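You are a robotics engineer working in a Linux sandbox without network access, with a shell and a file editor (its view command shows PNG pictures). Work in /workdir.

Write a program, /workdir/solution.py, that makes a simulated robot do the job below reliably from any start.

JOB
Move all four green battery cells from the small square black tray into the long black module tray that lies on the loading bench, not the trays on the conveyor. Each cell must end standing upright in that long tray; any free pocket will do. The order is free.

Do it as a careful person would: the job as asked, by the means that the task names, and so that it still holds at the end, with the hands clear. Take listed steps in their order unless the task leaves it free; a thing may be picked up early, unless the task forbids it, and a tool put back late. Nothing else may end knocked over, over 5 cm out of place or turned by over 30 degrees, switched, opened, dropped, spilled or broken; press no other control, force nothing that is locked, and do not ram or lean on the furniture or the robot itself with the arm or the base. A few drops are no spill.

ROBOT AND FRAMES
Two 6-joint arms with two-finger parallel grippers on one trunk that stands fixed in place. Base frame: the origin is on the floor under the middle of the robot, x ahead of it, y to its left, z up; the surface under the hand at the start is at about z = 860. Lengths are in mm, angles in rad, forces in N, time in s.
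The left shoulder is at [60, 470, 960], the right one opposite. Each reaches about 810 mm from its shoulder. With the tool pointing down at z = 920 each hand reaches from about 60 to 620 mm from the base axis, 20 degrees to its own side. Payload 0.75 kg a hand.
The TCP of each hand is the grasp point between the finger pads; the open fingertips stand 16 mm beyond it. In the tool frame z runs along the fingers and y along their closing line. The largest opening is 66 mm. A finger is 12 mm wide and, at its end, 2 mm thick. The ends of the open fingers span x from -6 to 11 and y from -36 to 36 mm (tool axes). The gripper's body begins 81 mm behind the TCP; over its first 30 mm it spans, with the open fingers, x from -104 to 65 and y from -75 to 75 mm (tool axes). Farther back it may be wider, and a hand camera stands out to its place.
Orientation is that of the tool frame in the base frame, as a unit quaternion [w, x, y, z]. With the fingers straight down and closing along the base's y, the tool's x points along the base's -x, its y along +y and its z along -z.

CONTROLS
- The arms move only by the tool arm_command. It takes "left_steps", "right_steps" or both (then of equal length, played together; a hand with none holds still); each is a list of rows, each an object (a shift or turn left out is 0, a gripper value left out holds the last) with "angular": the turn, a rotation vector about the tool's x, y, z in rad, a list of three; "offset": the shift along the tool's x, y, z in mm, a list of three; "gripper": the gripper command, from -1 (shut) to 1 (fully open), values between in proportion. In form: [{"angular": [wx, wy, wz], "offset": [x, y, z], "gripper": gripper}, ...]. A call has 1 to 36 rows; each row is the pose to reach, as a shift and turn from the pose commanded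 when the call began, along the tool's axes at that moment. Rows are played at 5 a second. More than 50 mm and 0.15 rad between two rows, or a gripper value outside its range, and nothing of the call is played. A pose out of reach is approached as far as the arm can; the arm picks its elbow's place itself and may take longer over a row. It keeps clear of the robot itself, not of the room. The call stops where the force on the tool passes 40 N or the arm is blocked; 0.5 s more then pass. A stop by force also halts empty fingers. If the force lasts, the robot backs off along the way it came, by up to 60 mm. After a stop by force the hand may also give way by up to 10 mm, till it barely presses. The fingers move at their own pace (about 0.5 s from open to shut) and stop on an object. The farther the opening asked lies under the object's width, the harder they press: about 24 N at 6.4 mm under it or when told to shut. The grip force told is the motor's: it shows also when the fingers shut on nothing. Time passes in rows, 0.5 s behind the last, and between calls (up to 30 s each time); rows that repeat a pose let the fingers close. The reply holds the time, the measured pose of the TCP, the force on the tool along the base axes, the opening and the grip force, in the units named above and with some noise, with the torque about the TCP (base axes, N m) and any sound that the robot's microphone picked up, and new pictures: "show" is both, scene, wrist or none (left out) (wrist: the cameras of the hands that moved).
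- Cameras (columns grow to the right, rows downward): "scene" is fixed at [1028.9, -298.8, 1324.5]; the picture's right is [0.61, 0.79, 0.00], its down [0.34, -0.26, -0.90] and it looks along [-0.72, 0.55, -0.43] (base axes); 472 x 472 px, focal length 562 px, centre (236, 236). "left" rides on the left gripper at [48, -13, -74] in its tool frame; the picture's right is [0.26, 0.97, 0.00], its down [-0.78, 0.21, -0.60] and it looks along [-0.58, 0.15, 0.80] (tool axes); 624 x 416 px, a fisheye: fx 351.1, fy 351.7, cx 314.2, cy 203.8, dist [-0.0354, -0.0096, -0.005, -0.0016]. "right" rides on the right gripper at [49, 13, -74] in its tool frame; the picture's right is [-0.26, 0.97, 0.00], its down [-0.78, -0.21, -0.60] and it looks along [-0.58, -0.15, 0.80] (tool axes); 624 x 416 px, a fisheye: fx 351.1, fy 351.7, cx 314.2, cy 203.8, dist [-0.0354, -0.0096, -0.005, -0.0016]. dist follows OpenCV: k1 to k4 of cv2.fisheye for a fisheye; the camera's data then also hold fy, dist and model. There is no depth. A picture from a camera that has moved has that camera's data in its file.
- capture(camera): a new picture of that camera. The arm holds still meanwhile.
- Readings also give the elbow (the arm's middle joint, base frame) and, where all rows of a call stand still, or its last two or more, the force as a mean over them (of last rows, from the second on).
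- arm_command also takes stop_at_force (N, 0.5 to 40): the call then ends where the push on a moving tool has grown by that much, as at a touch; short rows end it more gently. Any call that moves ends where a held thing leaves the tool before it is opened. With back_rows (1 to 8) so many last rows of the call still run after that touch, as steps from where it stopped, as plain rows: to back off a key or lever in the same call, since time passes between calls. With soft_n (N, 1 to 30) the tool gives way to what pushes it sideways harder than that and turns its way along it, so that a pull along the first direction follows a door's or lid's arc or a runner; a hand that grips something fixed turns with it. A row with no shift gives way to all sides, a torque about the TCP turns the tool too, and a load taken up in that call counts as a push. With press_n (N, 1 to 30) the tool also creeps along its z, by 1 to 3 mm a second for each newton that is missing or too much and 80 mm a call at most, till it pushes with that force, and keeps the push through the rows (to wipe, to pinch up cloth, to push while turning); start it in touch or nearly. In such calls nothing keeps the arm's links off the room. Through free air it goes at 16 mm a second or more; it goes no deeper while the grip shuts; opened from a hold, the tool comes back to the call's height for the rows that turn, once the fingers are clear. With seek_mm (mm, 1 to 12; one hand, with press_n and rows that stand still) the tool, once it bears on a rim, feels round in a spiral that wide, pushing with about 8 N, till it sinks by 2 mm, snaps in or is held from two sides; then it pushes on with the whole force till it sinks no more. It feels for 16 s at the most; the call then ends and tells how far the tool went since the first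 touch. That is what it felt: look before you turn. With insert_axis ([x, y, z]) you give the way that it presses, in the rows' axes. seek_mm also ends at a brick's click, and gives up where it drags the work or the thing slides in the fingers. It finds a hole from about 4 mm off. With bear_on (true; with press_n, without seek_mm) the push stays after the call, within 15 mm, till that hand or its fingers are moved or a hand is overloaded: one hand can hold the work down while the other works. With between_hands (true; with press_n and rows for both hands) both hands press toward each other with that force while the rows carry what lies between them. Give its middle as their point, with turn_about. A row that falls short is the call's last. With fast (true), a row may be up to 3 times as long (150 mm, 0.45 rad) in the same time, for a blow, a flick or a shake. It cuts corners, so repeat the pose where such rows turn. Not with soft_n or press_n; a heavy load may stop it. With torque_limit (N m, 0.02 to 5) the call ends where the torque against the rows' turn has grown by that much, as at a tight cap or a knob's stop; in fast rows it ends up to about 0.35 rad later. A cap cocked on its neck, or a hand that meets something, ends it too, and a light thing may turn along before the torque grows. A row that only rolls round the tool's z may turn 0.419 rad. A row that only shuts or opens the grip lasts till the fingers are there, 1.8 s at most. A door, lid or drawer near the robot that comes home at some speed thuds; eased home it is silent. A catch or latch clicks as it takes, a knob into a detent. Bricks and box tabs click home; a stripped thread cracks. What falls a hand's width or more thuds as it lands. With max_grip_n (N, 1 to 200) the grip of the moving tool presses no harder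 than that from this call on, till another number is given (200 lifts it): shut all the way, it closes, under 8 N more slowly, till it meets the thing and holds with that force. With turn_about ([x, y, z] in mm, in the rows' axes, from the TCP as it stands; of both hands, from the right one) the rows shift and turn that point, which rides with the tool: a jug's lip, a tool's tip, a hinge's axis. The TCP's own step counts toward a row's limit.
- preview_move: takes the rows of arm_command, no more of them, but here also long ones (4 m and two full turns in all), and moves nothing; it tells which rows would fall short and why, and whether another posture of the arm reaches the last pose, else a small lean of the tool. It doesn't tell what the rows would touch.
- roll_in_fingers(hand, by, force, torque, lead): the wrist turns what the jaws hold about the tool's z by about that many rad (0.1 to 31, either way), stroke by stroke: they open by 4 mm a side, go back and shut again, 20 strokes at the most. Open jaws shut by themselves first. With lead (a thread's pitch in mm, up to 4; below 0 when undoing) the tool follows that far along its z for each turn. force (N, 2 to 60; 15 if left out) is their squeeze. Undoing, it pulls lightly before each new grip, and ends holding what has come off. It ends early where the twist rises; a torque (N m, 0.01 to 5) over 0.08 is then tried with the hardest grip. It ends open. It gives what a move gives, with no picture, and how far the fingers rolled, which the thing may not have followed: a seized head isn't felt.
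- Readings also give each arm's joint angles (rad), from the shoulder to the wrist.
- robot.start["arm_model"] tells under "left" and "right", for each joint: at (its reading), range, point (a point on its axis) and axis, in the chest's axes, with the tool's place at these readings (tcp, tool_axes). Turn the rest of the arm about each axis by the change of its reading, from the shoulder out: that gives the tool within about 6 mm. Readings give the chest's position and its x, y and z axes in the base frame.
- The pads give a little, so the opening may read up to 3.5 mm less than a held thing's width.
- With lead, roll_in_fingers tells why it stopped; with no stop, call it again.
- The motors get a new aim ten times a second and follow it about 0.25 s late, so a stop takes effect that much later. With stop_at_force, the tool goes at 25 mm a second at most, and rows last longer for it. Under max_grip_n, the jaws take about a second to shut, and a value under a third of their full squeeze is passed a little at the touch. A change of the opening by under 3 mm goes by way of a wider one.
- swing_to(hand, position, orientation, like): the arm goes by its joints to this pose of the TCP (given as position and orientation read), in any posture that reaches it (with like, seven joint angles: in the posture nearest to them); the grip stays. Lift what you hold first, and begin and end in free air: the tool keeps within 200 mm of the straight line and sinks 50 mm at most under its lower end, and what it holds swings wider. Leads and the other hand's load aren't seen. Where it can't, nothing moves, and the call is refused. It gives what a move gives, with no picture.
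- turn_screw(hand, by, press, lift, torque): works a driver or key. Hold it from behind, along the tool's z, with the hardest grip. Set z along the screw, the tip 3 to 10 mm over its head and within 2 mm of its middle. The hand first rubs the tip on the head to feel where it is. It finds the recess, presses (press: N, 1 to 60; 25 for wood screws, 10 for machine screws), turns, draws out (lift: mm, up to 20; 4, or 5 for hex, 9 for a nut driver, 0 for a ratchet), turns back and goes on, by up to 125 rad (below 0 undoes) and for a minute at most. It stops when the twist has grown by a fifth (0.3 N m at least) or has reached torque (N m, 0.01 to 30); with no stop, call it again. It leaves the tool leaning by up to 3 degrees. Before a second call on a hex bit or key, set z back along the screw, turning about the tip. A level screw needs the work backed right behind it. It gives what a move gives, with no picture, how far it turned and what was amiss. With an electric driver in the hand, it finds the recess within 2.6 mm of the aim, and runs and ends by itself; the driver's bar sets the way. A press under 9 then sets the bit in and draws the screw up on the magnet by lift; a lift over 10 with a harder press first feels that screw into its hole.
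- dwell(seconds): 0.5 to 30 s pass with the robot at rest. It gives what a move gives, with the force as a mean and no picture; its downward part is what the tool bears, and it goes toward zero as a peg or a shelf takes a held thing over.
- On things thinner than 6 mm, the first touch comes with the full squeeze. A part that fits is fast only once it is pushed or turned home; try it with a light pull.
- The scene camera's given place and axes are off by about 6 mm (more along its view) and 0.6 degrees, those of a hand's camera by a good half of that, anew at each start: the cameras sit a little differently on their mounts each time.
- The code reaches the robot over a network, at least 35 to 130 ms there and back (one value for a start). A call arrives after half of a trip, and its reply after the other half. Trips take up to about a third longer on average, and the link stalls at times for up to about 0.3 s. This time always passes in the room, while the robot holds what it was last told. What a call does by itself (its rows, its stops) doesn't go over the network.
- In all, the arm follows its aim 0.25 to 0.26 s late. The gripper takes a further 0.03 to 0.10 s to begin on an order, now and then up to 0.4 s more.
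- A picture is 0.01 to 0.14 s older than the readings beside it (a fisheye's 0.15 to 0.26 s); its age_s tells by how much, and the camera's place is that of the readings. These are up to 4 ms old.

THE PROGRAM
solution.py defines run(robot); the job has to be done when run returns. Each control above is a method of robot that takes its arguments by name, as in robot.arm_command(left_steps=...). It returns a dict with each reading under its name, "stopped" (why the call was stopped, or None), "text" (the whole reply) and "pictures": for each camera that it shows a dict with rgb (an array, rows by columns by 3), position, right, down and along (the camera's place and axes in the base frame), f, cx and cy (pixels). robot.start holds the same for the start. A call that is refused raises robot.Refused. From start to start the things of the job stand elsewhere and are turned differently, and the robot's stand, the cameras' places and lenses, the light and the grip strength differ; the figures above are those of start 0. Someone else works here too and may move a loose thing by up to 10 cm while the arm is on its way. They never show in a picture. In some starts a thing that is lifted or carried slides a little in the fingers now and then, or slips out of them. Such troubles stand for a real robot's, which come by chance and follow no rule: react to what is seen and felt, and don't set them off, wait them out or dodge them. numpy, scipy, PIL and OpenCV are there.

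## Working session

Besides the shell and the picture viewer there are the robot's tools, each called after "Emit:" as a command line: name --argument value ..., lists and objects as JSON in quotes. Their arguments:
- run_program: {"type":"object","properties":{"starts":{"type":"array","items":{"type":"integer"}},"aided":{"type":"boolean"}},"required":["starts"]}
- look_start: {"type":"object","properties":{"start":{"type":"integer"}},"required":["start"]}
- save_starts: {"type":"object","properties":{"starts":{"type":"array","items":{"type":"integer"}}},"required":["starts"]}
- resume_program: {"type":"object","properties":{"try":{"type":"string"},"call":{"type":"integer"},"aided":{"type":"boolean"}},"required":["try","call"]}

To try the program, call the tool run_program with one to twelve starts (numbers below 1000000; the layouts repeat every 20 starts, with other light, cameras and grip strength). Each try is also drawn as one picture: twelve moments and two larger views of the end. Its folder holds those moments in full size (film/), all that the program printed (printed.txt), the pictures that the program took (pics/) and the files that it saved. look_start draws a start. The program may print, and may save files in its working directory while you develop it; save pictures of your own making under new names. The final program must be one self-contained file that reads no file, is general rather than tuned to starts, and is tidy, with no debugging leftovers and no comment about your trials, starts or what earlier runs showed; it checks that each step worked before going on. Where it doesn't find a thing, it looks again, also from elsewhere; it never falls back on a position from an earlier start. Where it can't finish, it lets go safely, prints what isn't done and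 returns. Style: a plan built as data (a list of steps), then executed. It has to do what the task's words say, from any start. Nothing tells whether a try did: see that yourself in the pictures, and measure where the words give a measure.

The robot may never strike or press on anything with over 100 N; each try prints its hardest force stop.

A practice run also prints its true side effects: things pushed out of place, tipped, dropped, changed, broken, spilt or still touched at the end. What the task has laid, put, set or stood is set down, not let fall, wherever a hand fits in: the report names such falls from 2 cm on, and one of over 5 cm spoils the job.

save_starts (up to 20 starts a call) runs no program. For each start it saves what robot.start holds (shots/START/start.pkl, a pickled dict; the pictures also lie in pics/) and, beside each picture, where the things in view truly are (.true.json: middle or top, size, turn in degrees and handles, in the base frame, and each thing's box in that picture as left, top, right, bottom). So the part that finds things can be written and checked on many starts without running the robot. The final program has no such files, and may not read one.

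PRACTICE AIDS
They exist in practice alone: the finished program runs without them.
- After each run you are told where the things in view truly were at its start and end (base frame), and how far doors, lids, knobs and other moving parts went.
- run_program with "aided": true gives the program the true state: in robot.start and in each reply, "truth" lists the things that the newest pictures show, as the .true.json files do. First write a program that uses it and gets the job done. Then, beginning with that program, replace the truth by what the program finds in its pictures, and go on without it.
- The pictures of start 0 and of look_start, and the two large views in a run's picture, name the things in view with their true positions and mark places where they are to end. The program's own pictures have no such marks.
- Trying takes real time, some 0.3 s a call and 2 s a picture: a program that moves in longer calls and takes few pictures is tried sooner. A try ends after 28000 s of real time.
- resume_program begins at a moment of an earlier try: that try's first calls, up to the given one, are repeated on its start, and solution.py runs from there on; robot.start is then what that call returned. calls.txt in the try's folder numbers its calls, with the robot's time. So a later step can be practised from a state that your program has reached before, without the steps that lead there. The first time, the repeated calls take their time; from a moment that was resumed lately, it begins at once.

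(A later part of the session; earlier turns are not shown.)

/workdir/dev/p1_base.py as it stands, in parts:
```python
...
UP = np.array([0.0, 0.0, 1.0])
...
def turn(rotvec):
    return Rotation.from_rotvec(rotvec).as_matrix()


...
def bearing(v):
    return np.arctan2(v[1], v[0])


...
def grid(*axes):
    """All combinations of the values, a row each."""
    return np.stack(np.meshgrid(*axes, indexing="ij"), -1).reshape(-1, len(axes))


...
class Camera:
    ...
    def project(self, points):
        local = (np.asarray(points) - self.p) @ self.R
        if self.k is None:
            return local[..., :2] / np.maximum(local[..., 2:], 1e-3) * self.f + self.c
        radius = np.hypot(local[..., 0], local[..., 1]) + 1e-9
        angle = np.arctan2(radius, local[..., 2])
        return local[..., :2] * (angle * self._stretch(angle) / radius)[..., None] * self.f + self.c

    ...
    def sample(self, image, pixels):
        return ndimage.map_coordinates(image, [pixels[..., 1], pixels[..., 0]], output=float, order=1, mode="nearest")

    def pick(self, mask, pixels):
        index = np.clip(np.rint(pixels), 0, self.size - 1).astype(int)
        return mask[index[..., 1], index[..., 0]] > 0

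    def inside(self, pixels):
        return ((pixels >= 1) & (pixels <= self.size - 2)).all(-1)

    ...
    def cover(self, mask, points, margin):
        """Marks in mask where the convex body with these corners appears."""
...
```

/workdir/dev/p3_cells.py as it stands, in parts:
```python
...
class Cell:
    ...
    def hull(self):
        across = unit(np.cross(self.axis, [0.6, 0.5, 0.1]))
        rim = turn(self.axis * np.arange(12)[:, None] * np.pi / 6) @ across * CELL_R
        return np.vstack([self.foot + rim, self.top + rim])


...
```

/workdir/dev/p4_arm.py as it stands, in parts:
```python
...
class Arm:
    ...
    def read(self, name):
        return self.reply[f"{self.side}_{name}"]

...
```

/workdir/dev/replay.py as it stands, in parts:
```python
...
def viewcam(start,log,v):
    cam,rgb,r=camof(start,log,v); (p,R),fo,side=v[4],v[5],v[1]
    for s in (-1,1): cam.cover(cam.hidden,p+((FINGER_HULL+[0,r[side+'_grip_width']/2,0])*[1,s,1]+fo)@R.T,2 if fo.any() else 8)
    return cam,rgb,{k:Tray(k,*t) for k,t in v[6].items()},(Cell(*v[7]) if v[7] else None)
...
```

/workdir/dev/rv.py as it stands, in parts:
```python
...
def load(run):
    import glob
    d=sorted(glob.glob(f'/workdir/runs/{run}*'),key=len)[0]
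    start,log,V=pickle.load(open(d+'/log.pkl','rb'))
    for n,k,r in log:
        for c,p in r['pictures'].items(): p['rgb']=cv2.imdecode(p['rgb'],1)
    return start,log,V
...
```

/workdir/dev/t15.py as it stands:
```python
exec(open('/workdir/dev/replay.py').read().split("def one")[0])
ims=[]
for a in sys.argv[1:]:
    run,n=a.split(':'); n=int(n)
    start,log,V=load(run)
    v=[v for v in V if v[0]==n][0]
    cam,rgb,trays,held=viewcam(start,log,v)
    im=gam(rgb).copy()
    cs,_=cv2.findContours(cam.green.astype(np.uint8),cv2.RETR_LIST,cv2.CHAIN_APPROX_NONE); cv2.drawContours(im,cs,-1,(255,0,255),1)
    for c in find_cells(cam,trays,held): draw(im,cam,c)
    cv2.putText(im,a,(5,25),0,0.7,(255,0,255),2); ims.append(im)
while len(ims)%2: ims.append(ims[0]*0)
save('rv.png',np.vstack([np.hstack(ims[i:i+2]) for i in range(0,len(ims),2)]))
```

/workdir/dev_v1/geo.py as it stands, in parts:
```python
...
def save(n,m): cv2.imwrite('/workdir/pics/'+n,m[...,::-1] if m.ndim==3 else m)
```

Emit:
run_program --starts '[0,1,2,3,4,5]'

```text
start 0: the program ran to its end; ended at 755 s after 474 calls; force stops 0; side effects: near cell tipped; near cell was dropped, not set down; green battery cell was let fall 7 cm into its place; picture: runs/012_start0/film.png
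truly, at the start (base frame, mm): green battery cell middle [400.0, 171.0, 898.0], turned 180.0 degrees; module tray top [548.0, 110.0, 866.0], turned 180.0 degrees; green battery cell middle [276.0, 171.0, 898.0], turned 180.0 degrees; green battery cell middle [389.0, 48.0, 898.0], turned -180.0 degrees; green battery cell middle [266.0, 48.0, 898.0], turned 180.0 degrees; spare tray middle [343.0, 110.0, 870.0], turned 180.0 degrees; module tray middle [548.0, 110.0, 870.0], turned 180.0 degrees; kitchen scale tare button middle [709.0, 205.0, 879.0], slid to -0.0 (shut 0.0, open 2.0)
truly, at the end (base frame, mm): green battery cell middle [399.0, 719.0, 869.0], turned 122.0 degrees; module tray top [548.0, 110.0, 866.0], turned 180.0 degrees; green battery cell middle [502.0, 295.0, 898.0], turned -143.0 degrees; green battery cell middle [543.0, 246.0, 898.0], turned -151.0 degrees; green battery cell middle [501.0, 197.0, 898.0], turned -148.0 degrees; spare tray middle [340.0, 116.0, 870.0], turned 180.0 degrees; sponge middle [400.0, -870.0, 976.0]
truly, parts that move: kitchen scale tare button slides from 0 (shut) to 2 (open) mm: -0 at the start, -0 to -0 on the way, -0 at the end; charger start button slides from 0 (shut) to 4 (open) mm: -0 at the start, -0 to -0 on the way, -0 at the end; scan button slides from 0 (shut) to 4 (open) mm: -0 at the start, -0 to -0 on the way, -0 at the end
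Trouble: test drop
Trouble: the fingers do not settle round the cell
Trouble: no bare part of the bench is in reach
Trouble: the left arm was stopped: stopped in row 5 (left hand): the held thing left the tool; the commanded pose is now the measured one
Trouble: the cell sits crosswise in the fingers
Trouble: no bare part of the bench is in reach
Trouble: no bare part of the bench is in reach
Trouble: no bare part of the bench is in reach
Trouble: no bare part of the bench is in reach
Trouble: no bare part of the bench is in reach
Trouble: no bare part of the bench is in reach
Trouble: no bare part of the bench is in reach
Trouble: no bare part of the bench is in reach
Trouble: no bare part of the bench is in reach
Trouble: no bare part of the bench is in reach
Trouble: no bare part of the bench is in reach
Trouble: no bare part of the bench is in reach
Trouble: no bare part of the bench is in reach
Trouble: no bare part of the bench is in reach
Trouble: no bare part of the bench is in reach
Trouble: no bare part of the bench is in reach
Not done: only 3 of the 4 cells were last seen standing in the long tray.

start 1: the program ran to its end; ended at 669 s after 443 calls; force stops 0; side effects: near cell was dropped, not set down; green battery cell was let fall 7 cm into its place; picture: runs/012_start1/film.png
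truly, at the start (base frame, mm): green battery cell middle [367.0, -17.0, 898.0], turned 180.0 degrees; module tray top [529.0, -19.0, 866.0], turned 180.0 degrees; green battery cell middle [243.0, -17.0, 898.0], turned 180.0 degrees; green battery cell middle [356.0, -140.0, 898.0], turned -180.0 degrees; green battery cell middle [233.0, -140.0, 898.0], turned 180.0 degrees; spare tray middle [310.0, -78.0, 870.0], turned 180.0 degrees; module tray middle [529.0, -19.0, 870.0], turned 180.0 degrees; kitchen scale tare button middle [709.0, 105.0, 879.0], slid to -0.0 (shut 0.0, open 2.0); charger start button middle [655.0, -366.0, 904.0], slid to -0.0 (shut 0.0, open 4.0)
truly, at the end (base frame, mm): green battery cell middle [499.0, -131.0, 898.0], turned 156.0 degrees; module tray top [527.0, -20.0, 866.0], turned 179.0 degrees; green battery cell middle [489.0, -205.0, 898.0], turned 144.0 degrees; green battery cell middle [354.0, -141.0, 898.0], turned -179.0 degrees; green battery cell middle [325.0, -162.0, 912.0], turned -179.0 degrees; charger start button middle [655.0, -366.0, 904.0], slid to -0.0 (shut 0.0, open 4.0); spare tray middle [308.0, -80.0, 870.0], turned -180.0 degrees; charger mode switch middle [712.0, -379.0, 912.0], turned to 0.0 degrees (shut -60.0, open 60.0)
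truly, parts that move: kitchen scale tare button slides from 0 (shut) to 2 (open) mm: -0 at the start, -0 to -0 on the way, -0 at the end; charger start button slides from 0 (shut) to 4 (open) mm: -0 at the start, -0 to -0 on the way, -0 at the end; charger mode switch turns from -60 (shut) to 60 (open) degrees: 0 at the start, 0 to 0 on the way, 0 at the end; charger lid turns from 0 (shut) to 100 (open) degrees: 100 at the start, 100 to 100 on the way, 100 at the end; scan button slides from 0 (shut) to 4 (open) mm: -0 at the start, -0 to -0 on the way, -0 at the end; charger left contact pin slides from 0 (shut) to 4 (open) mm: -0 at the start, -0 to -0 on the way, -0 at the end; charger right contact pin slides from 0 (shut) to 4 (open) mm: -0 at the start, -0 to -0 on the way, -0 at the end
Trouble: test drop
Trouble: the pocket is no longer where it was
Trouble: no cell to be moved is near [ 325. -159.  899.]
Trouble: no cell to be moved is near [ 325. -159.  899.]
Trouble: the cell is no longer where it was
Trouble: the cell is no longer where it was
Trouble: no cell to be moved is near [ 327. -154.  899.]
Trouble: the cell is no longer where it was
Trouble: the cell is no longer where it was
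Trouble: no cell to be moved is near [ 331. -159.  899.]
Trouble: the cell is no longer where it was
Trouble: the cell is no longer where it was
Trouble: no cell to be moved is near [ 351. -140.  899.]
Trouble: the cell is no longer where it was
Trouble: no cell to be moved is near [ 351. -142.  899.]
Trouble: the cell is no longer where it was
Trouble: the cell is no longer where it was
Trouble: the cell is no longer where it was
Trouble: no cell to be moved is near [ 325. -160.  899.]
Not done: only 2 of the 4 cells were last seen standing in the long tray.

start 2: the program ran to its end; ended at 519 s after 343 calls; force stops 0; side effects: near cell was dropped, not set down; green battery cell was let fall 6 cm into its place; picture: runs/012_start2/film.png
truly, at the start (base frame, mm): green battery cell middle [367.0, 260.0, 898.0], turned 180.0 degrees; module tray top [515.0, 199.0, 866.0], turned -180.0 degrees; green battery cell middle [243.0, 260.0, 898.0], turned 180.0 degrees; green battery cell middle [356.0, 138.0, 898.0], turned -180.0 degrees; green battery cell middle [233.0, 137.0, 898.0], turned 180.0 degrees; spare tray middle [310.0, 199.0, 870.0], turned 180.0 degrees; module tray middle [515.0, 199.0, 870.0], turned -180.0 degrees
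truly, at the end (base frame, mm): green battery cell middle [469.0, 384.0, 898.0], turned 122.0 degrees; module tray top [515.0, 199.0, 866.0], turned -180.0 degrees; green battery cell middle [478.0, 310.0, 898.0], turned -153.0 degrees; green battery cell middle [468.0, 236.0, 898.0], turned -165.0 degrees; green battery cell middle [540.0, 360.0, 898.0], turned -128.0 degrees; spare tray middle [304.0, 203.0, 870.0], turned -179.0 degrees; module tray middle [515.0, 199.0, 870.0], turned -180.0 degrees; charger start button middle [655.0, -316.0, 904.0], slid to -0.0 (shut 0.0, open 4.0)
truly, parts that move: charger start button slides from 0 (shut) to 4 (open) mm: -0 at the start, -0 to -0 on the way, -0 at the end; kitchen scale tare button slides from 0 (shut) to 2 (open) mm: -0 at the start, -0 to -0 on the way, -0 at the end; scan button slides from 0 (shut) to 4 (open) mm: -0 at the start, -0 to -0 on the way, -0 at the end
Trouble: test drop
Trouble: no bare part of the bench is in reach
Trouble: no bare part of the bench is in reach
All 4 cells stand in the long tray.

start 3: the program ran to its end; ended at 614 s after 423 calls; force stops 0; side effects: near cell tipped; near cell was dropped, not set down; green battery cell was let fall 11 cm into its place; picture: runs/012_start3/film.png
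truly, at the start (base frame, mm): green battery cell middle [367.0, -33.0, 898.0], turned 180.0 degrees; module tray top [515.0, -94.0, 866.0], turned -180.0 degrees; green battery cell middle [243.0, -33.0, 898.0], turned 180.0 degrees; green battery cell middle [356.0, -155.0, 898.0], turned -180.0 degrees; green battery cell middle [233.0, -156.0, 898.0], turned 180.0 degrees; spare tray middle [310.0, -94.0, 870.0], turned 180.0 degrees; module tray middle [515.0, -94.0, 870.0], turned -180.0 degrees; kitchen scale tare button middle [709.0, 55.0, 879.0], slid to -0.0 (shut 0.0, open 2.0)
truly, at the end (base frame, mm): green battery cell middle [531.0, -255.0, 898.0], turned 150.0 degrees; module tray top [515.0, -94.0, 866.0], turned 180.0 degrees; green battery cell middle [469.0, -205.0, 898.0], turned 145.0 degrees; green battery cell middle [479.0, -279.0, 898.0], turned 158.0 degrees; green battery cell middle [293.0, -655.0, 869.0], turned -123.0 degrees; charger start button middle [655.0, -416.0, 904.0], slid to -0.0 (shut 0.0, open 4.0); spare tray middle [308.0, -100.0, 870.0], turned 180.0 degrees; charger mode switch middle [712.0, -429.0, 912.0], turned to 0.0 degrees (shut -60.0, open 60.0)
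truly, parts that move: kitchen scale tare button slides from 0 (shut) to 2 (open) mm: -0 at the start, -0 to -0 on the way, -0 at the end; charger start button slides from 0 (shut) to 4 (open) mm: -0 at the start, -0 to -0 on the way, -0 at the end; charger mode switch turns from -60 (shut) to 60 (open) degrees: 0 at the start, 0 to 0 on the way, 0 at the end; scan button slides from 0 (shut) to 4 (open) mm: -0 at the start, -0 to -0 on the way, -0 at the end; charger lid turns from 0 (shut) to 100 (open) degrees: 100 at the start, 100 to 100 on the way, 100 at the end; charger right contact pin slides from 0 (shut) to 4 (open) mm: -0 at the start, -0 to -0 on the way, -0 at the end; charger left contact pin slides from 0 (shut) to 4 (open) mm: -0 at the start, -0 to -0 on the way, -0 at the end
Trouble: test drop
Trouble: no bare part of the bench is in reach
Trouble: no bare part of the bench is in reach
Trouble: no bare part of the bench is in reach
Trouble: no bare part of the bench is in reach
Trouble: no bare part of the bench is in reach
Trouble: no bare part of the bench is in reach
Trouble: no bare part of the bench is in reach
Trouble: no bare part of the bench is in reach
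Trouble: no bare part of the bench is in reach
Trouble: no bare part of the bench is in reach
Trouble: no bare part of the bench is in reach
Trouble: no bare part of the bench is in reach
Trouble: no bare part of the bench is in reach
Trouble: no bare part of the bench is in reach
Trouble: no bare part of the bench is in reach
Trouble: no bare part of the bench is in reach
Trouble: no bare part of the bench is in reach
Trouble: no bare part of the bench is in reach
Trouble: no bare part of the bench is in reach
Trouble: no bare part of the bench is in reach
Not done: only 0 of the 4 cells were last seen standing in the long tray.

start 4: the program ran to its end; ended at 633 s after 434 calls; force stops 0; side effects: near cell tipped; near cell was dropped, not set down; green battery cell was let fall 8 cm into its place; picture: runs/012_start4/film.png
truly, at the start (base frame, mm): green battery cell middle [367.0, -76.0, 898.0], turned 180.0 degrees; module tray top [515.0, -137.0, 866.0], turned -180.0 degrees; green battery cell middle [243.0, -76.0, 898.0], turned 180.0 degrees; green battery cell middle [356.0, -198.0, 898.0], turned -180.0 degrees; green battery cell middle [233.0, -199.0, 898.0], turned 180.0 degrees; spare tray middle [310.0, -137.0, 870.0], turned 180.0 degrees; module tray middle [515.0, -137.0, 870.0], turned -180.0 degrees; charger start button middle [655.0, -416.0, 904.0], slid to -0.0 (shut 0.0, open 4.0); charger mode switch middle [712.0, -429.0, 912.0], turned to 0.0 degrees (shut -60.0, open 60.0); marker pen middle [730.0, -250.0, 869.0], turned -96.0 degrees; charger lid middle [767.0, -525.0, 1004.0], turned to 100.0 degrees (shut 0.0, open 100.0); kitchen scale tare button middle [709.0, 55.0, 879.0], slid to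 -0.0 (shut 0.0, open 2.0)
truly, at the end (base frame, mm): green battery cell middle [469.0, -248.0, 898.0], turned 156.0 degrees; module tray top [515.0, -137.0, 866.0], turned -180.0 degrees; green battery cell middle [531.0, -297.0, 898.0], turned 67.0 degrees; green battery cell middle [324.0, -681.0, 869.0], turned -122.0 degrees; green battery cell middle [480.0, -322.0, 898.0], turned 139.0 degrees; spare tray middle [309.0, -141.0, 870.0], turned 180.0 degrees; charger start button middle [655.0, -416.0, 904.0], slid to -0.0 (shut 0.0, open 4.0); module tray middle [515.0, -137.0, 870.0], turned -180.0 degrees; charger mode switch middle [712.0, -429.0, 912.0], turned to 0.0 degrees (shut -60.0, open 60.0)
truly, parts that move: charger start button slides from 0 (shut) to 4 (open) mm: -0 at the start, -0 to -0 on the way, -0 at the end; charger mode switch turns from -60 (shut) to 60 (open) degrees: 0 at the start, 0 to 0 on the way, 0 at the end; charger lid turns from 0 (shut) to 100 (open) degrees: 100 at the start, 100 to 100 on the way, 100 at the end; kitchen scale tare button slides from 0 (shut) to 2 (open) mm: -0 at the start, -0 to -0 on the way, -0 at the end; scan button slides from 0 (shut) to 4 (open) mm: -0 at the start, -0 to -0 on the way, -0 at the end; charger left contact pin slides from 0 (shut) to 4 (open) mm: -0 at the start, -0 to -0 on the way, -0 at the end; charger right contact pin slides from 0 (shut) to 4 (open) mm: -0 at the start, -0 to -0 on the way, -0 at the end
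Trouble: test drop
Trouble: the right arm cannot reach [ 540. -297.  938.]
Trouble: no cell to be moved is near [ 478. -247.  899.]
Trouble: no bare part of the bench is in reach
Trouble: no bare part of the bench is in reach
Trouble: no bare part of the bench is in reach
Trouble: no bare part of the bench is in reach
Trouble: no bare part of the bench is in reach
Trouble: no bare part of the bench is in reach
Trouble: no bare part of the bench is in reach
Trouble: no bare part of the bench is in reach
Trouble: no bare part of the bench is in reach
Trouble: no bare part of the bench is in reach
Trouble: no bare part of the bench is in reach
Trouble: no bare part of the bench is in reach
Trouble: no bare part of the bench is in reach
Trouble: no bare part of the bench is in reach
Trouble: no bare part of the bench is in reach
Trouble: no bare part of the bench is in reach
Trouble: no bare part of the bench is in reach
Not done: only 3 of the 4 cells were last seen standing in the long tray.

start 5: the program ran to its end; ended at 385 s after 278 calls; force stops 0; side effects: none; picture: runs/012_start5/film.png
truly, at the start (base frame, mm): green battery cell middle [367.0, 207.0, 898.0], turned 180.0 degrees; module tray top [515.0, 146.0, 866.0], turned 180.0 degrees; green battery cell middle [243.0, 207.0, 898.0], turned 180.0 degrees; green battery cell middle [356.0, 84.0, 898.0], turned -180.0 degrees; green battery cell middle [233.0, 84.0, 898.0], turned 180.0 degrees; spare tray middle [310.0, 146.0, 870.0], turned 180.0 degrees; module tray middle [515.0, 146.0, 870.0], turned 180.0 degrees
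truly, at the end (base frame, mm): green battery cell middle [552.0, 331.0, 898.0], turned -159.0 degrees; green battery cell middle [469.0, 232.0, 898.0], turned -155.0 degrees; green battery cell middle [510.0, 282.0, 898.0], turned -150.0 degrees; green battery cell middle [469.0, 331.0, 898.0], turned -132.0 degrees; spare tray middle [308.0, 149.0, 870.0], turned -180.0 degrees; sponge middle [400.0, -870.0, 976.0]; module tray middle [515.0, 146.0, 870.0], turned 180.0 degrees; charger start button middle [655.0, -266.0, 904.0], slid to -0.0 (shut 0.0, open 4.0)
truly, parts that move: charger start button slides from 0 (shut) to 4 (open) mm: -0 at the start, -0 to -0 on the way, -0 at the end; kitchen scale tare button slides from 0 (shut) to 2 (open) mm: -0 at the start, -0 to -0 on the way, -0 at the end; scan button slides from 0 (shut) to 4 (open) mm: -0 at the start, -0 to -0 on the way, -0 at the end
Trouble: test drop
Trouble: no cell to be moved is near [230.  87. 898.]
Trouble: no cell to be moved is near [380. 239. 898.]
Trouble: no cell to be moved is near [380. 240. 898.]
Trouble: no cell to be moved is near [380. 240. 898.]
Trouble: the cell is no longer where it was
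All 4 cells stand in the long tray.
```

```bash
cd /workdir/runs; grep -v nudge 012_start0/trace.txt | cut -c1-200 | awk '/LYING_GRIP/{f=1} f' | head -120
```

```text
LYING_GRIP
  move #157 l t 236.5 [ 362.8  253.  1000. ] err [-0.8  2.4  1.1] rot [-0.1 -0.2 -0. ] lean 0 F [13.7, -8.9, 3.7]
  move #158 l t 237.8 [362.8 253.  962.4] err [ 1.2 -1.9  2.9] rot [-0.1 -0.2 -0. ] lean 0 F [0.9, -0.6, 6.9]
  look #159 l 43 {'long': [547.0, 108.0], 'square': [339.0, 110.0]} rise -4.1 [-3.7 -1.5 -0.1]
    cells [422.3 269.5 883.2] 0.25/0.83; [495.5 292.1 898.5] 1.00/0.81; [537.  244.3 898.5] 1.00/0.78;
   is_top True
  move #161 l t 242.1 [ 363.6  251.2 1000. ] err [-1.7  1.1 -3.6] rot [ 0.4  0.5 -0. ] lean 4 F [0.7, 0.1, -8.8]
  move #163 l t 251.3 [ 412.9  264.9 1000. ] err [-1.1 -0.1  0.9] rot [-0.1 -0.1  0.3] lean 0 F [-14.6, 7.9, -6.5]
  move #164 l t 252.8 [412.9 264.9 943.8] err [1.6 1.5 1.8] rot [-0.3 -0.3 -0.1] lean 0 F [2.0, -0.3, 6.6]
  look #165 l 7 {} rise -4.1 [-3.7 -1.5 -0.1]
    cells [429.9 265.7 882. ] 0.21/0.82;
  move #166 l t 255.9 [420.5 261.  899.8] err [ 2.4 -0.6  0.7] rot [-0.3 -0.3  0.3] lean 0 F [3.0, -1.7, 5.8]
  look #167 l 4 {} rise -4.1 [-3.7 -1.5 -0.1]
    cells [428.1 271.1 878.4] 0.31/0.79;
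  move #168 l t 258.3 [418.9 266.4 883.7] err [-1.  -0.6 -0.1] rot [-0.   0.3 -0.2] lean 0 F [1.9, -1.9, 6.8]
  look #169 l 1 {} rise -4.1 [-3.7 -1.5 -0.1]
    cells [431.9 275.  880.3] 0.24/0.79;
  move #170 l t 260.1 [422.5 270.2 885.9] err [-2.3  0.2 -1.3] rot [ 0.4  0.5 -0. ] lean 0 F [-5.6, 2.2, -5.2]
  look #171 l 2 {} rise -4.1 [-3.7 -1.5 -0.1]
    cells [431.3 274.5 880.4] 0.25/0.68;
  move #172 l t 262.0 [421.9 269.8 886.1] err [ 0.1  0.1 -0.9] rot [ 0.1  0.2 -0.1] lean 0 F [1.0, 0.4, -4.8]
  look #173 l 4 {} rise -4.1 [-3.7 -1.5 -0.1]
    cells [427.2 272.6 878.5] 0.32/0.81;
!! TROUBLE the fingers do not settle round the cell
  move #175 l t 266.8 [ 422.9  269.5 1000. ] err [-1.3  1.  -2.3] rot [ 0.6  0.4 -0.2] lean 0 F [0.5, -0.4, -9.2]
PLAN
SURVEY
  move #177 l t 273.8 [ 431.   299.8 1060. ] err [ 0.8  0.9 -0.1] rot [-0.4  0.2 -0.5] lean 0 F [-0.2, -0.8, -9.3]
  look #178 l 67 {'long': [544.0, 106.0], 'square': [336.0, 113.0]} rise -4.3 [-3.7  2.  -0.2]
    cells [426.  272.4 885.5] 0.42/0.89; [538.5 242.2 898.5] 1.00/0.83; [497.2 291.2 898.5] 1.00/0.86;
  move #179 l t 276.6 [ 454.   231.8 1060. ] err [ 0.1  2.2 -0.2] rot [ 0.1 -0.5  0.6] lean 0 F [-17.5, 11.2, -10.8]
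  look #180 l 76 {'long': [543.0, 107.0], 'square': [335.0, 113.0]} rise -4.6 [-3.6  1.9 -0.2]
    cells [423.6 271.1 889.1] -0.05/0.71; [537.7 242.9 898.5] 1.00/0.85; [496.5 193.6 898.5] 1.00/0.82; [496.7 291.5 898.5] 1.00/0.78;
EXECUTE
FIND [426.  272.4 885.5]
  move #182 l t 281.0 [ 390.   291.9 1020. ] err [ 1.5 -3.7  1.3] rot [-0.5 -0.5 -0.4] lean 0 F [14.5, -8.2, 4.3]
  look #183 l 92 {'long': [546.0, 108.0], 'square': [338.0, 111.0]} rise -5.0 [-3.6  2.  -0.2]
    cells [425.4 271.1 880.5] 0.20/0.91; [496.6 291.9 898.5] 1.00/0.87; [498.1 193.6 898.5] 1.00/0.90; [538.6 243.6 898.5] 1.00/0.88;
GRASP
LYING_GRIP
  move #184 l t 285.1 [ 358.6  255.2 1000. ] err [-1.3  1.9 -0.1] rot [0.2 0.  0.2] lean 0 F [14.5, -10.1, 3.4]
  move #185 l t 286.3 [358.6 255.2 965.5] err [-0.1 -0.7  4.1] rot [-0.1 -0.3 -0.1] lean 0 F [1.2, -0.9, 7.2]
  look #186 l 46 {'long': [547.0, 109.0], 'square': [339.0, 110.0]} rise -4.1 [-3.8 -1.5 -0.1]
    cells [426.  271.1 875.5] 0.22/0.67; [496.  292.3 898.5] 1.00/0.81; [537.4 244.5 898.5] 1.00/0.77;
   is_top True
  move #188 l t 290.7 [ 358.   254.8 1000. ] err [-0.6  1.9 -4.1] rot [ 0.4  0.5 -0. ] lean 4 F [0.2, -1.4, -8.3]
  move #190 l t 299.8 [ 416.5  266.5 1000. ] err [ 1.  -0.2  1.7] rot [-0.2  0.1  0.3] lean 0 F [-13.4, 7.9, -4.7]
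  move #191 l t 301.4 [416.5 266.5 936.3] err [ 2.1 -1.6  2.7] rot [-0.4 -0.5 -0. ] lean 0 F [2.5, -0.7, 6.7]
  look #192 l 3 {} rise -4.1 [-3.8 -1.5 -0.1]
    cells [430.4 266.8 882. ] 0.22/0.73;
  move #193 l t 304.4 [421.  262.1 899.8] err [-0.6 -1.   0.2] rot [ 0.   0.1 -0.3] lean 0 F [3.4, -1.9, 6.5]
  look #194 l 4 {} rise -4.1 [-3.8 -1.5 -0.1]
    cells [431.5 272.3 880.5] 0.23/0.77; [502.8 186.9 898.5] 1.00/0.52;
  move #195 l t 306.5 [422.1 267.6 886.2] err [1.3 0.6 1. ] rot [-0.1  0.2 -0. ] lean 0 F [2.4, -1.9, 6.7]
  look #196 l 5 {} rise -4.1 [-3.8 -1.5 -0.1]
    cells [427.  272.4 877.9] 0.32/0.80;
  move #197 l t 308.4 [417.8 267.7 883.2] err [ 1.1 -0.2 -3. ] rot [0.1 0.  0.1] lean 0 F [16.5, -8.3, -2.2]
  look #198 l 1 {} rise -4.1 [-3.8 -1.5 -0.1]
    cells [428.5 274.1 878.8] 0.30/0.79;
  move #199 l t 310.2 [419.2 269.3 884.1] err [-1.7  0.5 -1.4] rot [0.4 0.3 0.1] lean 0 F [-0.3, -0.5, -9.4]
  look #200 l 2 {} rise -4.1 [-3.8 -1.5 -0.1]
    cells [427.1 273.1 878.5] 0.32/0.85;
LIFT
  move #202 l t 315.0 [ 417.9  270.2 1000. ] err [ 0.2  0.8 -4.3] rot [ 0.1 -0.1  0.1] lean 0 F [0.7, -1.0, -9.0]
  look #203 l 12 {} rise -4.1 [-3.8 -1.5 -0.1] held [ 6.9 -0.4  2.4] [-54.6   0.2] 0.74
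SET_DOWN
  move #205 l t 324.8 [ 321.4  517.4 1080. ] err [-2.8  1.1  0.1] rot [-1.7 -0.3 -0.2] lean 0 F [2.1, 0.2, -9.5]
  look #206 l 24 {'long': [551.0, 107.0], 'square': [342.0, 114.0]} rise -2.2 [-3.8  1.9 -0.3] held [7.3 0.2 2.7] [-54.7   0.1] 0.74
  move #207 l t 328.0 [ 305.9  605.3 1080. ] err [ 0.8 -0.7  2.3] rot [-0.4 -0.5 -0.1] lean 0 F [-9.9, -6.9, -7.1]
  look #208 l 14 {'long': [554.0, 112.0]} rise -2.7 [-3.6  1.8 -0.3] held [7.2 0.2 2.5] [-54.7   0.2] 0.73
  move #209 l t 331.7 [ 336.9  424.3 1080. ] err [-1.9 -0.7 -4.7] rot [1.1 0.1 0.3] lean 0 F [-11.7, 0.2, -7.5]
  look #210 l 37 {'square': [339.0, 111.0]} rise -3.0 [-3.5  2.2 -0.3] held [ 7.2 -0.1  2.6] [-54.7   0.2] 0.74
  move #211 l t 335.2 [ 400.   606.5 1080. ] err [ 1.2 -1.5  0.7] rot [-0.8  0.3 -0.2] lean 0 F [-13.2, -5.1, -9.5]
  look #212 l 22 {'long': [552.0, 109.0]} rise -1.9 [-3.6  2.  -0.3] held [7.1 0.2 5.9] [-56.2   0.1] 0.77
  move #213 l t 337.8 [ 338.2  682.2 1080. ] err [0.8 3.1 0.7] rot [-0.1 -0.7 -0.4] lean 0 F [13.7, 10.2, 6.3]
  look #214 l 0 {} rise -1.9 [-3.6  2.  -0.3] held [6.8 0.3 6. ] [-56.2   0.2] 0.79
!! TROUBLE no bare part of the bench is in reach
PLAN
EXECUTE
LIFT
  look #215 l 0 {} rise -1.9 [-3.6  2.  -0.3] held [7.  0.2 6. ] [-56.2   0.2] 0.79
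SET_DOWN
  move #216 l t 342.5 [ 321.4  517.4 1080. ] err [-1.6 -2.1  1.4] rot [0.4 0.3 0.4] lean 0 F [13.3, 3.7, 5.7]
  look #217 l 13 {'long': [550.0, 108.0]} rise -3.3 [-3.4  2.4 -0.3] held [7.1 0.3 7.2] [-56.8   0.2] 0.82
!! TROUBLE the left arm was stopped: stopped in row 5 (left hand): the held thing left the tool; the commanded pose is now the measured one
PLAN
SURVEY
  move #221 l t 348.8 [ 254.2  576.4 1060. ] err [-0.6  2.4  0.6] rot [ 0.5 -0.2  0.1] lean 0 F [9.0, 5.7, 5.9]
  look #222 l 2 {} rise -3.3 [-3.4  2.4 -0.3]
    cells [236.8 540.3 892.5] 1.00/0.63;
  move #223 l t 353.7 [ 458.6  283.5 1060. ] err [-3.5 -1.2 -4.8] rot [0.6 1.3 0.3] lean 0 F [-16.8, 8.5, -9.2]
  look #224 l 66 {'long': [544.0, 107.0], 'square': [336.0, 113.0]} rise -3.4 [-3.8  2.  -0.3]
    cells [538.4 243.1 898.5] 1.00/0.83; [497.  291.8 898.5] 1.00/0.76;
  move #225 l t 358.3 [ 209.4  489.  1060. ] err [ 4.5 -0.7 -2.2] rot [-0.6 -1.5 -0.6] lean 0 F [10.6, 1.5, 6.7]
  look #226 l 5 {} rise -3.4 [-3.8  2.  -0.3]
    cells [214.8 536.8 869.7] -0.01/0.91;
  move #227 l t 363.4 [ 454.3  231.5 1060. ] err [ 0.8  1.3 -8.5] rot [0.9 1.  0.1] lean 0 F [-17.3, 10.7, -8.5]
  look #228 l 68 {'long': [543.0, 107.0], 'square': [335.0, 113.0]} rise -4.3 [-3.6  1.9 -0.3]
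    cells [537.5 242.6 898.5] 1.00/0.80; [496.5 291.2 898.5] 1.00/0.79; [496.5 193.4 898.5] 1.00/0.81;
EXECUTE
FIND [236.8 540.3 892.5]
  move #230 l t 370.2 [ 198.8  525.2 1020. ] err [-0.  -0.7  1.5] rot [-1.1 -1.1 -0.2] lean 0 F [9.7, 4.8, 5.6]
  look #231 l 0 {} rise -4.3 [-3.6  1.9 -0.3]
    cells [217.1 538.  869.2] -0.02/0.88;
GRASP
LYING_GRIP
  move #232 l t 372.7 [ 148.   526.9 1000. ] err [-1.3 -0.2  0.3] rot [ 0.3 -0.2  0.4] lean 0 F [8.6, 4.2, 5.1]
  move #233 l t 374.1 [148.  526.9 954.2] err [ 0.9 -1.  -0.5] rot [-0.2  0.5 -0.4] lean 0 F [-5.9, -0.6, 7.1]
  look #234 l 0 {} rise -4.3 [-3.6  1.9 -0.3]
    cells [219.8 541.9 869.9] 0.03/0.82;
   is_top True
  move #236 l t 378.4 [ 148.9  525.6 1000. ] err [-1.4 -1.3 -2.7] rot [-0.4  0.1  0.3] lean 1 F [4.2, 1.3, -9.6]
  move #238 l t 387.1 [ 209.3  539.8 1000. ] err [1.4 0.6 0.6] rot [-0.1  0.5 -0.2] lean 0 F [-9.9, -2.5, -6.5]
  move #239 l t 388.7 [209.3 539.8 931.7] err [4.4 2.5 2.4] rot [-0.1 -0.2  0. ] lean 0 F [0.7, -2.0, 7.1]
  look #240 l 0 {} rise -4.3 [-3.6  1.9 -0.3]
    cells [223.7 532.9 867.9] 0.09/0.88;
  move #241 l t 391.9 [213.2 530.7 886.4] err [-1.6  0.3  1.6] rot [-0.1 -0.2  0.4] lean 0 F [-1.3, 1.6, 7.7]
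  look #242 l 0 {} rise -4.3 [-3.6  1.9 -0.3]
    cells [219.  538.4 866.6] 0.09/0.89;
  move #243 l t 394.0 [208.5 536.1 873.1] err [ 0.3 -0.4  0.4] rot [ 0.3  0.2 -0.1] lean 0 F [-0.5, -2.2, 9.9]
```

```bash
cd /workdir/dev; export OMP_NUM_THREADS=1 OPENBLAS_NUM_THREADS=1; python3 t15.py 012_start0:159 012_start0:169 012_start0:206 012_start0:208 012_start0:214 012_start0:234
```

```text
(no output)
```

View /workdir/pics/rv.png

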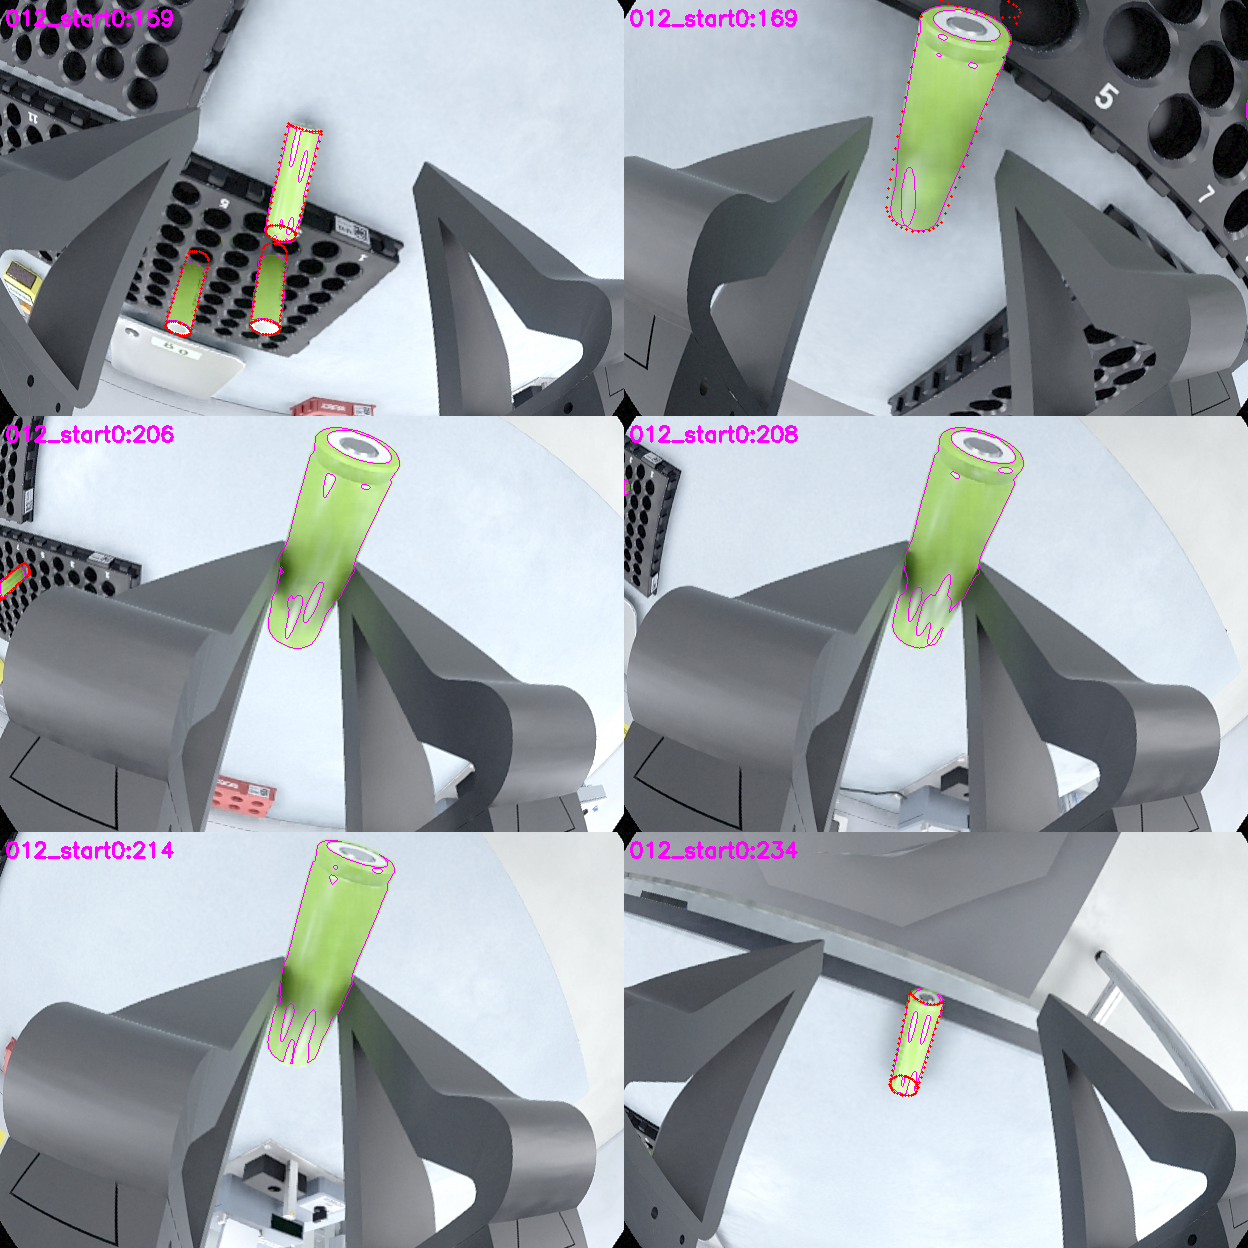

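```bash
cd /workdir/dev; export OMP_NUM_THREADS=1 OPENBLAS_NUM_THREADS=1; cat > t18.py <<'E'
exec(open('/workdir/dev/replay.py').read().split("def one")[0])
ims=[]
for a in sys.argv[1:]:
    run,n,x,y=a.split(':'); n=int(n)
    start,log,V=load(run)
    v=[v for v in V if v[0]==n][0]
    cam,rgb,trays,held=viewcam(start,log,v)
    out=1 if v[1]=='left' else -1
    spot=np.array([float(x),float(y),860]); yaw=bearing(spot-[60,470*out,0])+1.1*out
    room=spot+grid(np.arange(-130, 171, 5.0), np.arange(-50, 51, 5.0), [0])@turn(yaw*UP).T
    load_=np.zeros_like(cam.hidden); cam.cover(load_,held.hull(),8)
    px=cam.project(room); ok=cam.inside(px)&~cam.pick(cv2.dilate(cam.hidden,np.ones((15,15)))+load_,px)
    relief=cv2.morphologyEx(cv2.GaussianBlur(cam.shade,(0,0),1.5),cv2.MORPH_GRADIENT,np.ones((7,7)))
    bad=cam.sample(relief,px)>0.15
    print(a,ok.mean(),bad[ok].mean())
    im=rgb.copy()
    for u,o,b in zip(px,ok,bad): cv2.circle(im,tuple(np.rint(u).astype(int).tolist()),1,(255,0,0) if o and b else (0,0,255) if o else (255,255,0),-1)
    ims.append(im)
save('rv.png',np.vstack([np.hstack(ims[i:i+2]) for i in range(0,len(ims),2)]))
E
python3 t18.py 012_start0:206:320:470 012_start0:208:320:560 012_start0:212:410:560 012_start0:214:360:640; grep -v nudge ../runs/012_start2/trace.txt | cut -c1-170 | awk '/LYING_GRIP/{f=1} f' | grep -v "move\|look" | head -70
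```

```text
012_start0:206:320:470 0.36143637782982047 0.0
012_start0:208:320:560 0.3044496487119438 0.0
012_start0:212:410:560 0.3239656518345043 0.0
012_start0:214:360:640 0.31693989071038253 0.0
LYING_GRIP
    cells [490.9 389.3 893.5] -0.03/0.82; [545.5 365.1 898.5] 1.00/0.85; [477.4 238.2 898.5] 1.00/0.74;
   is_top True
    cells [486.2 387.  891.2] 0.10/0.88; [475.  310.7 898.5] 1.00/0.77; [466.9 235.9 898.5] 1.00/0.85; [534.6 362.6 898.5] 1.00/0.79;
    cells [486.  386.  889.4] 0.07/0.88; [534.4 361.5 898.5] 1.00/0.88; [474.8 308.9 898.5] 1.00/0.70; [466.6 233.4 898.5] 1.00/0.68;
    cells [485.9 385.9 889.2] 0.06/0.88; [534.5 361.5 898.5] 1.00/0.87; [466.7 232.6 898.5] 1.00/0.67; [474.6 308.5 898.5] 1.00/0.76;
LIFT
SET_DOWN
!! TROUBLE no bare part of the bench is in reach
PLAN
EXECUTE
LIFT
SET_DOWN
!! TROUBLE no bare part of the bench is in reach
PLAN
EXECUTE
LIFT
SET_DOWN
LET_GO
PLAN
SURVEY
    cells [337.8 586.  869.1] -0.05/0.88; [490.7 310.5 898.5] 1.00/0.75;
    cells [543.8 362.7 898.5] 1.00/0.80; [482.7 312.1 898.5] 1.00/0.81; [473.9 238.1 898.5] 1.00/0.79;
EXECUTE
FIND [337.8 586.  869.1]
    cells [338.3 587.  870.3] -0.04/0.88;
GRASP
LYING_GRIP
    cells [324.6 590.6 869. ] -0.04/0.85;
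   is_top True
    cells [329.8 582.6 863.8] -0.09/0.89;
    cells [329.  587.1 864.6] -0.06/0.91;
    cells [329.3 588.5 864.7] -0.06/0.91;
    cells [329.4 588.4 864.5] -0.04/0.91;
    cells [329.1 588.2 864.6] -0.06/0.91;
LIFT
SET_DOWN
LET_GO
PLAN
SURVEY
    cells [327.9 448.9 892.5] 1.00/0.88; [547.  363.  889.2] -0.22/0.57;
    cells [543.8 362.8 898.5] 1.00/0.82; [482.7 312.1 898.5] 1.00/0.76; [473.9 238.2 898.5] 1.00/0.80;
EXECUTE
FIND [327.9 448.9 892.5]
    cells [547.2 364.1 898.5] 1.00/0.85; [327.3 449.2 892.5] 1.00/0.88;
GRASP
    cells [546.4 365.8 898.5] 1.00/0.72; [327.2 448.8 892.5] 1.00/0.88;
    cells [327.2 449.4 892.5] 1.00/0.87; [553.2 366.  898.5] 1.00/0.85;
    cells [328.9 450.1 892.5] 1.00/0.68; [554.1 366.3 898.5] 1.00/0.83;
    cells [328.7 449.9 892.5] 1.00/0.70; [554.7 365.9 898.5] 1.00/0.82;
    cells [328.8 449.6 892.5] 1.00/0.70; [553.6 366.1 898.5] 1.00/0.79;
LIFT
CARRY
    cells [485.5 311.  898.5] 1.00/0.85; [476.9 236.5 898.5] 1.00/0.86; [546.3 361.5 898.5] 1.00/0.74;
INSERT
    foot [-0.6 -1.9 35.6]
    cells [485.3 311.8 898.5] 1.00/0.80; [477.1 237.2 898.5] 1.00/0.86; [545.6 363.3 898.5] 1.00/0.76;
    foot [-1.3 -2.1 12.6]
    foot [ -0.6  -0.2 -13. ]
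RELEASE
    cells [545.1 363.1 898.5] 1.00/0.82; [476.1 237.2 898.5] 1.00/0.88; [472.7 386.  898.5] 1.00/0.76; [484.2 311.6 898.5] 1.00/0.67;
PLAN
SURVEY
    cells
    cells [471.8 386.3 898.5] 1.00/0.73; [483.  312.3 898.5] 1.00/0.77; [544.3 362.7 898.5] 1.00/0.77; [473.5 238.1 898.5] 1.00/0.74;
EXECUTE
real 568 cpu 46
```

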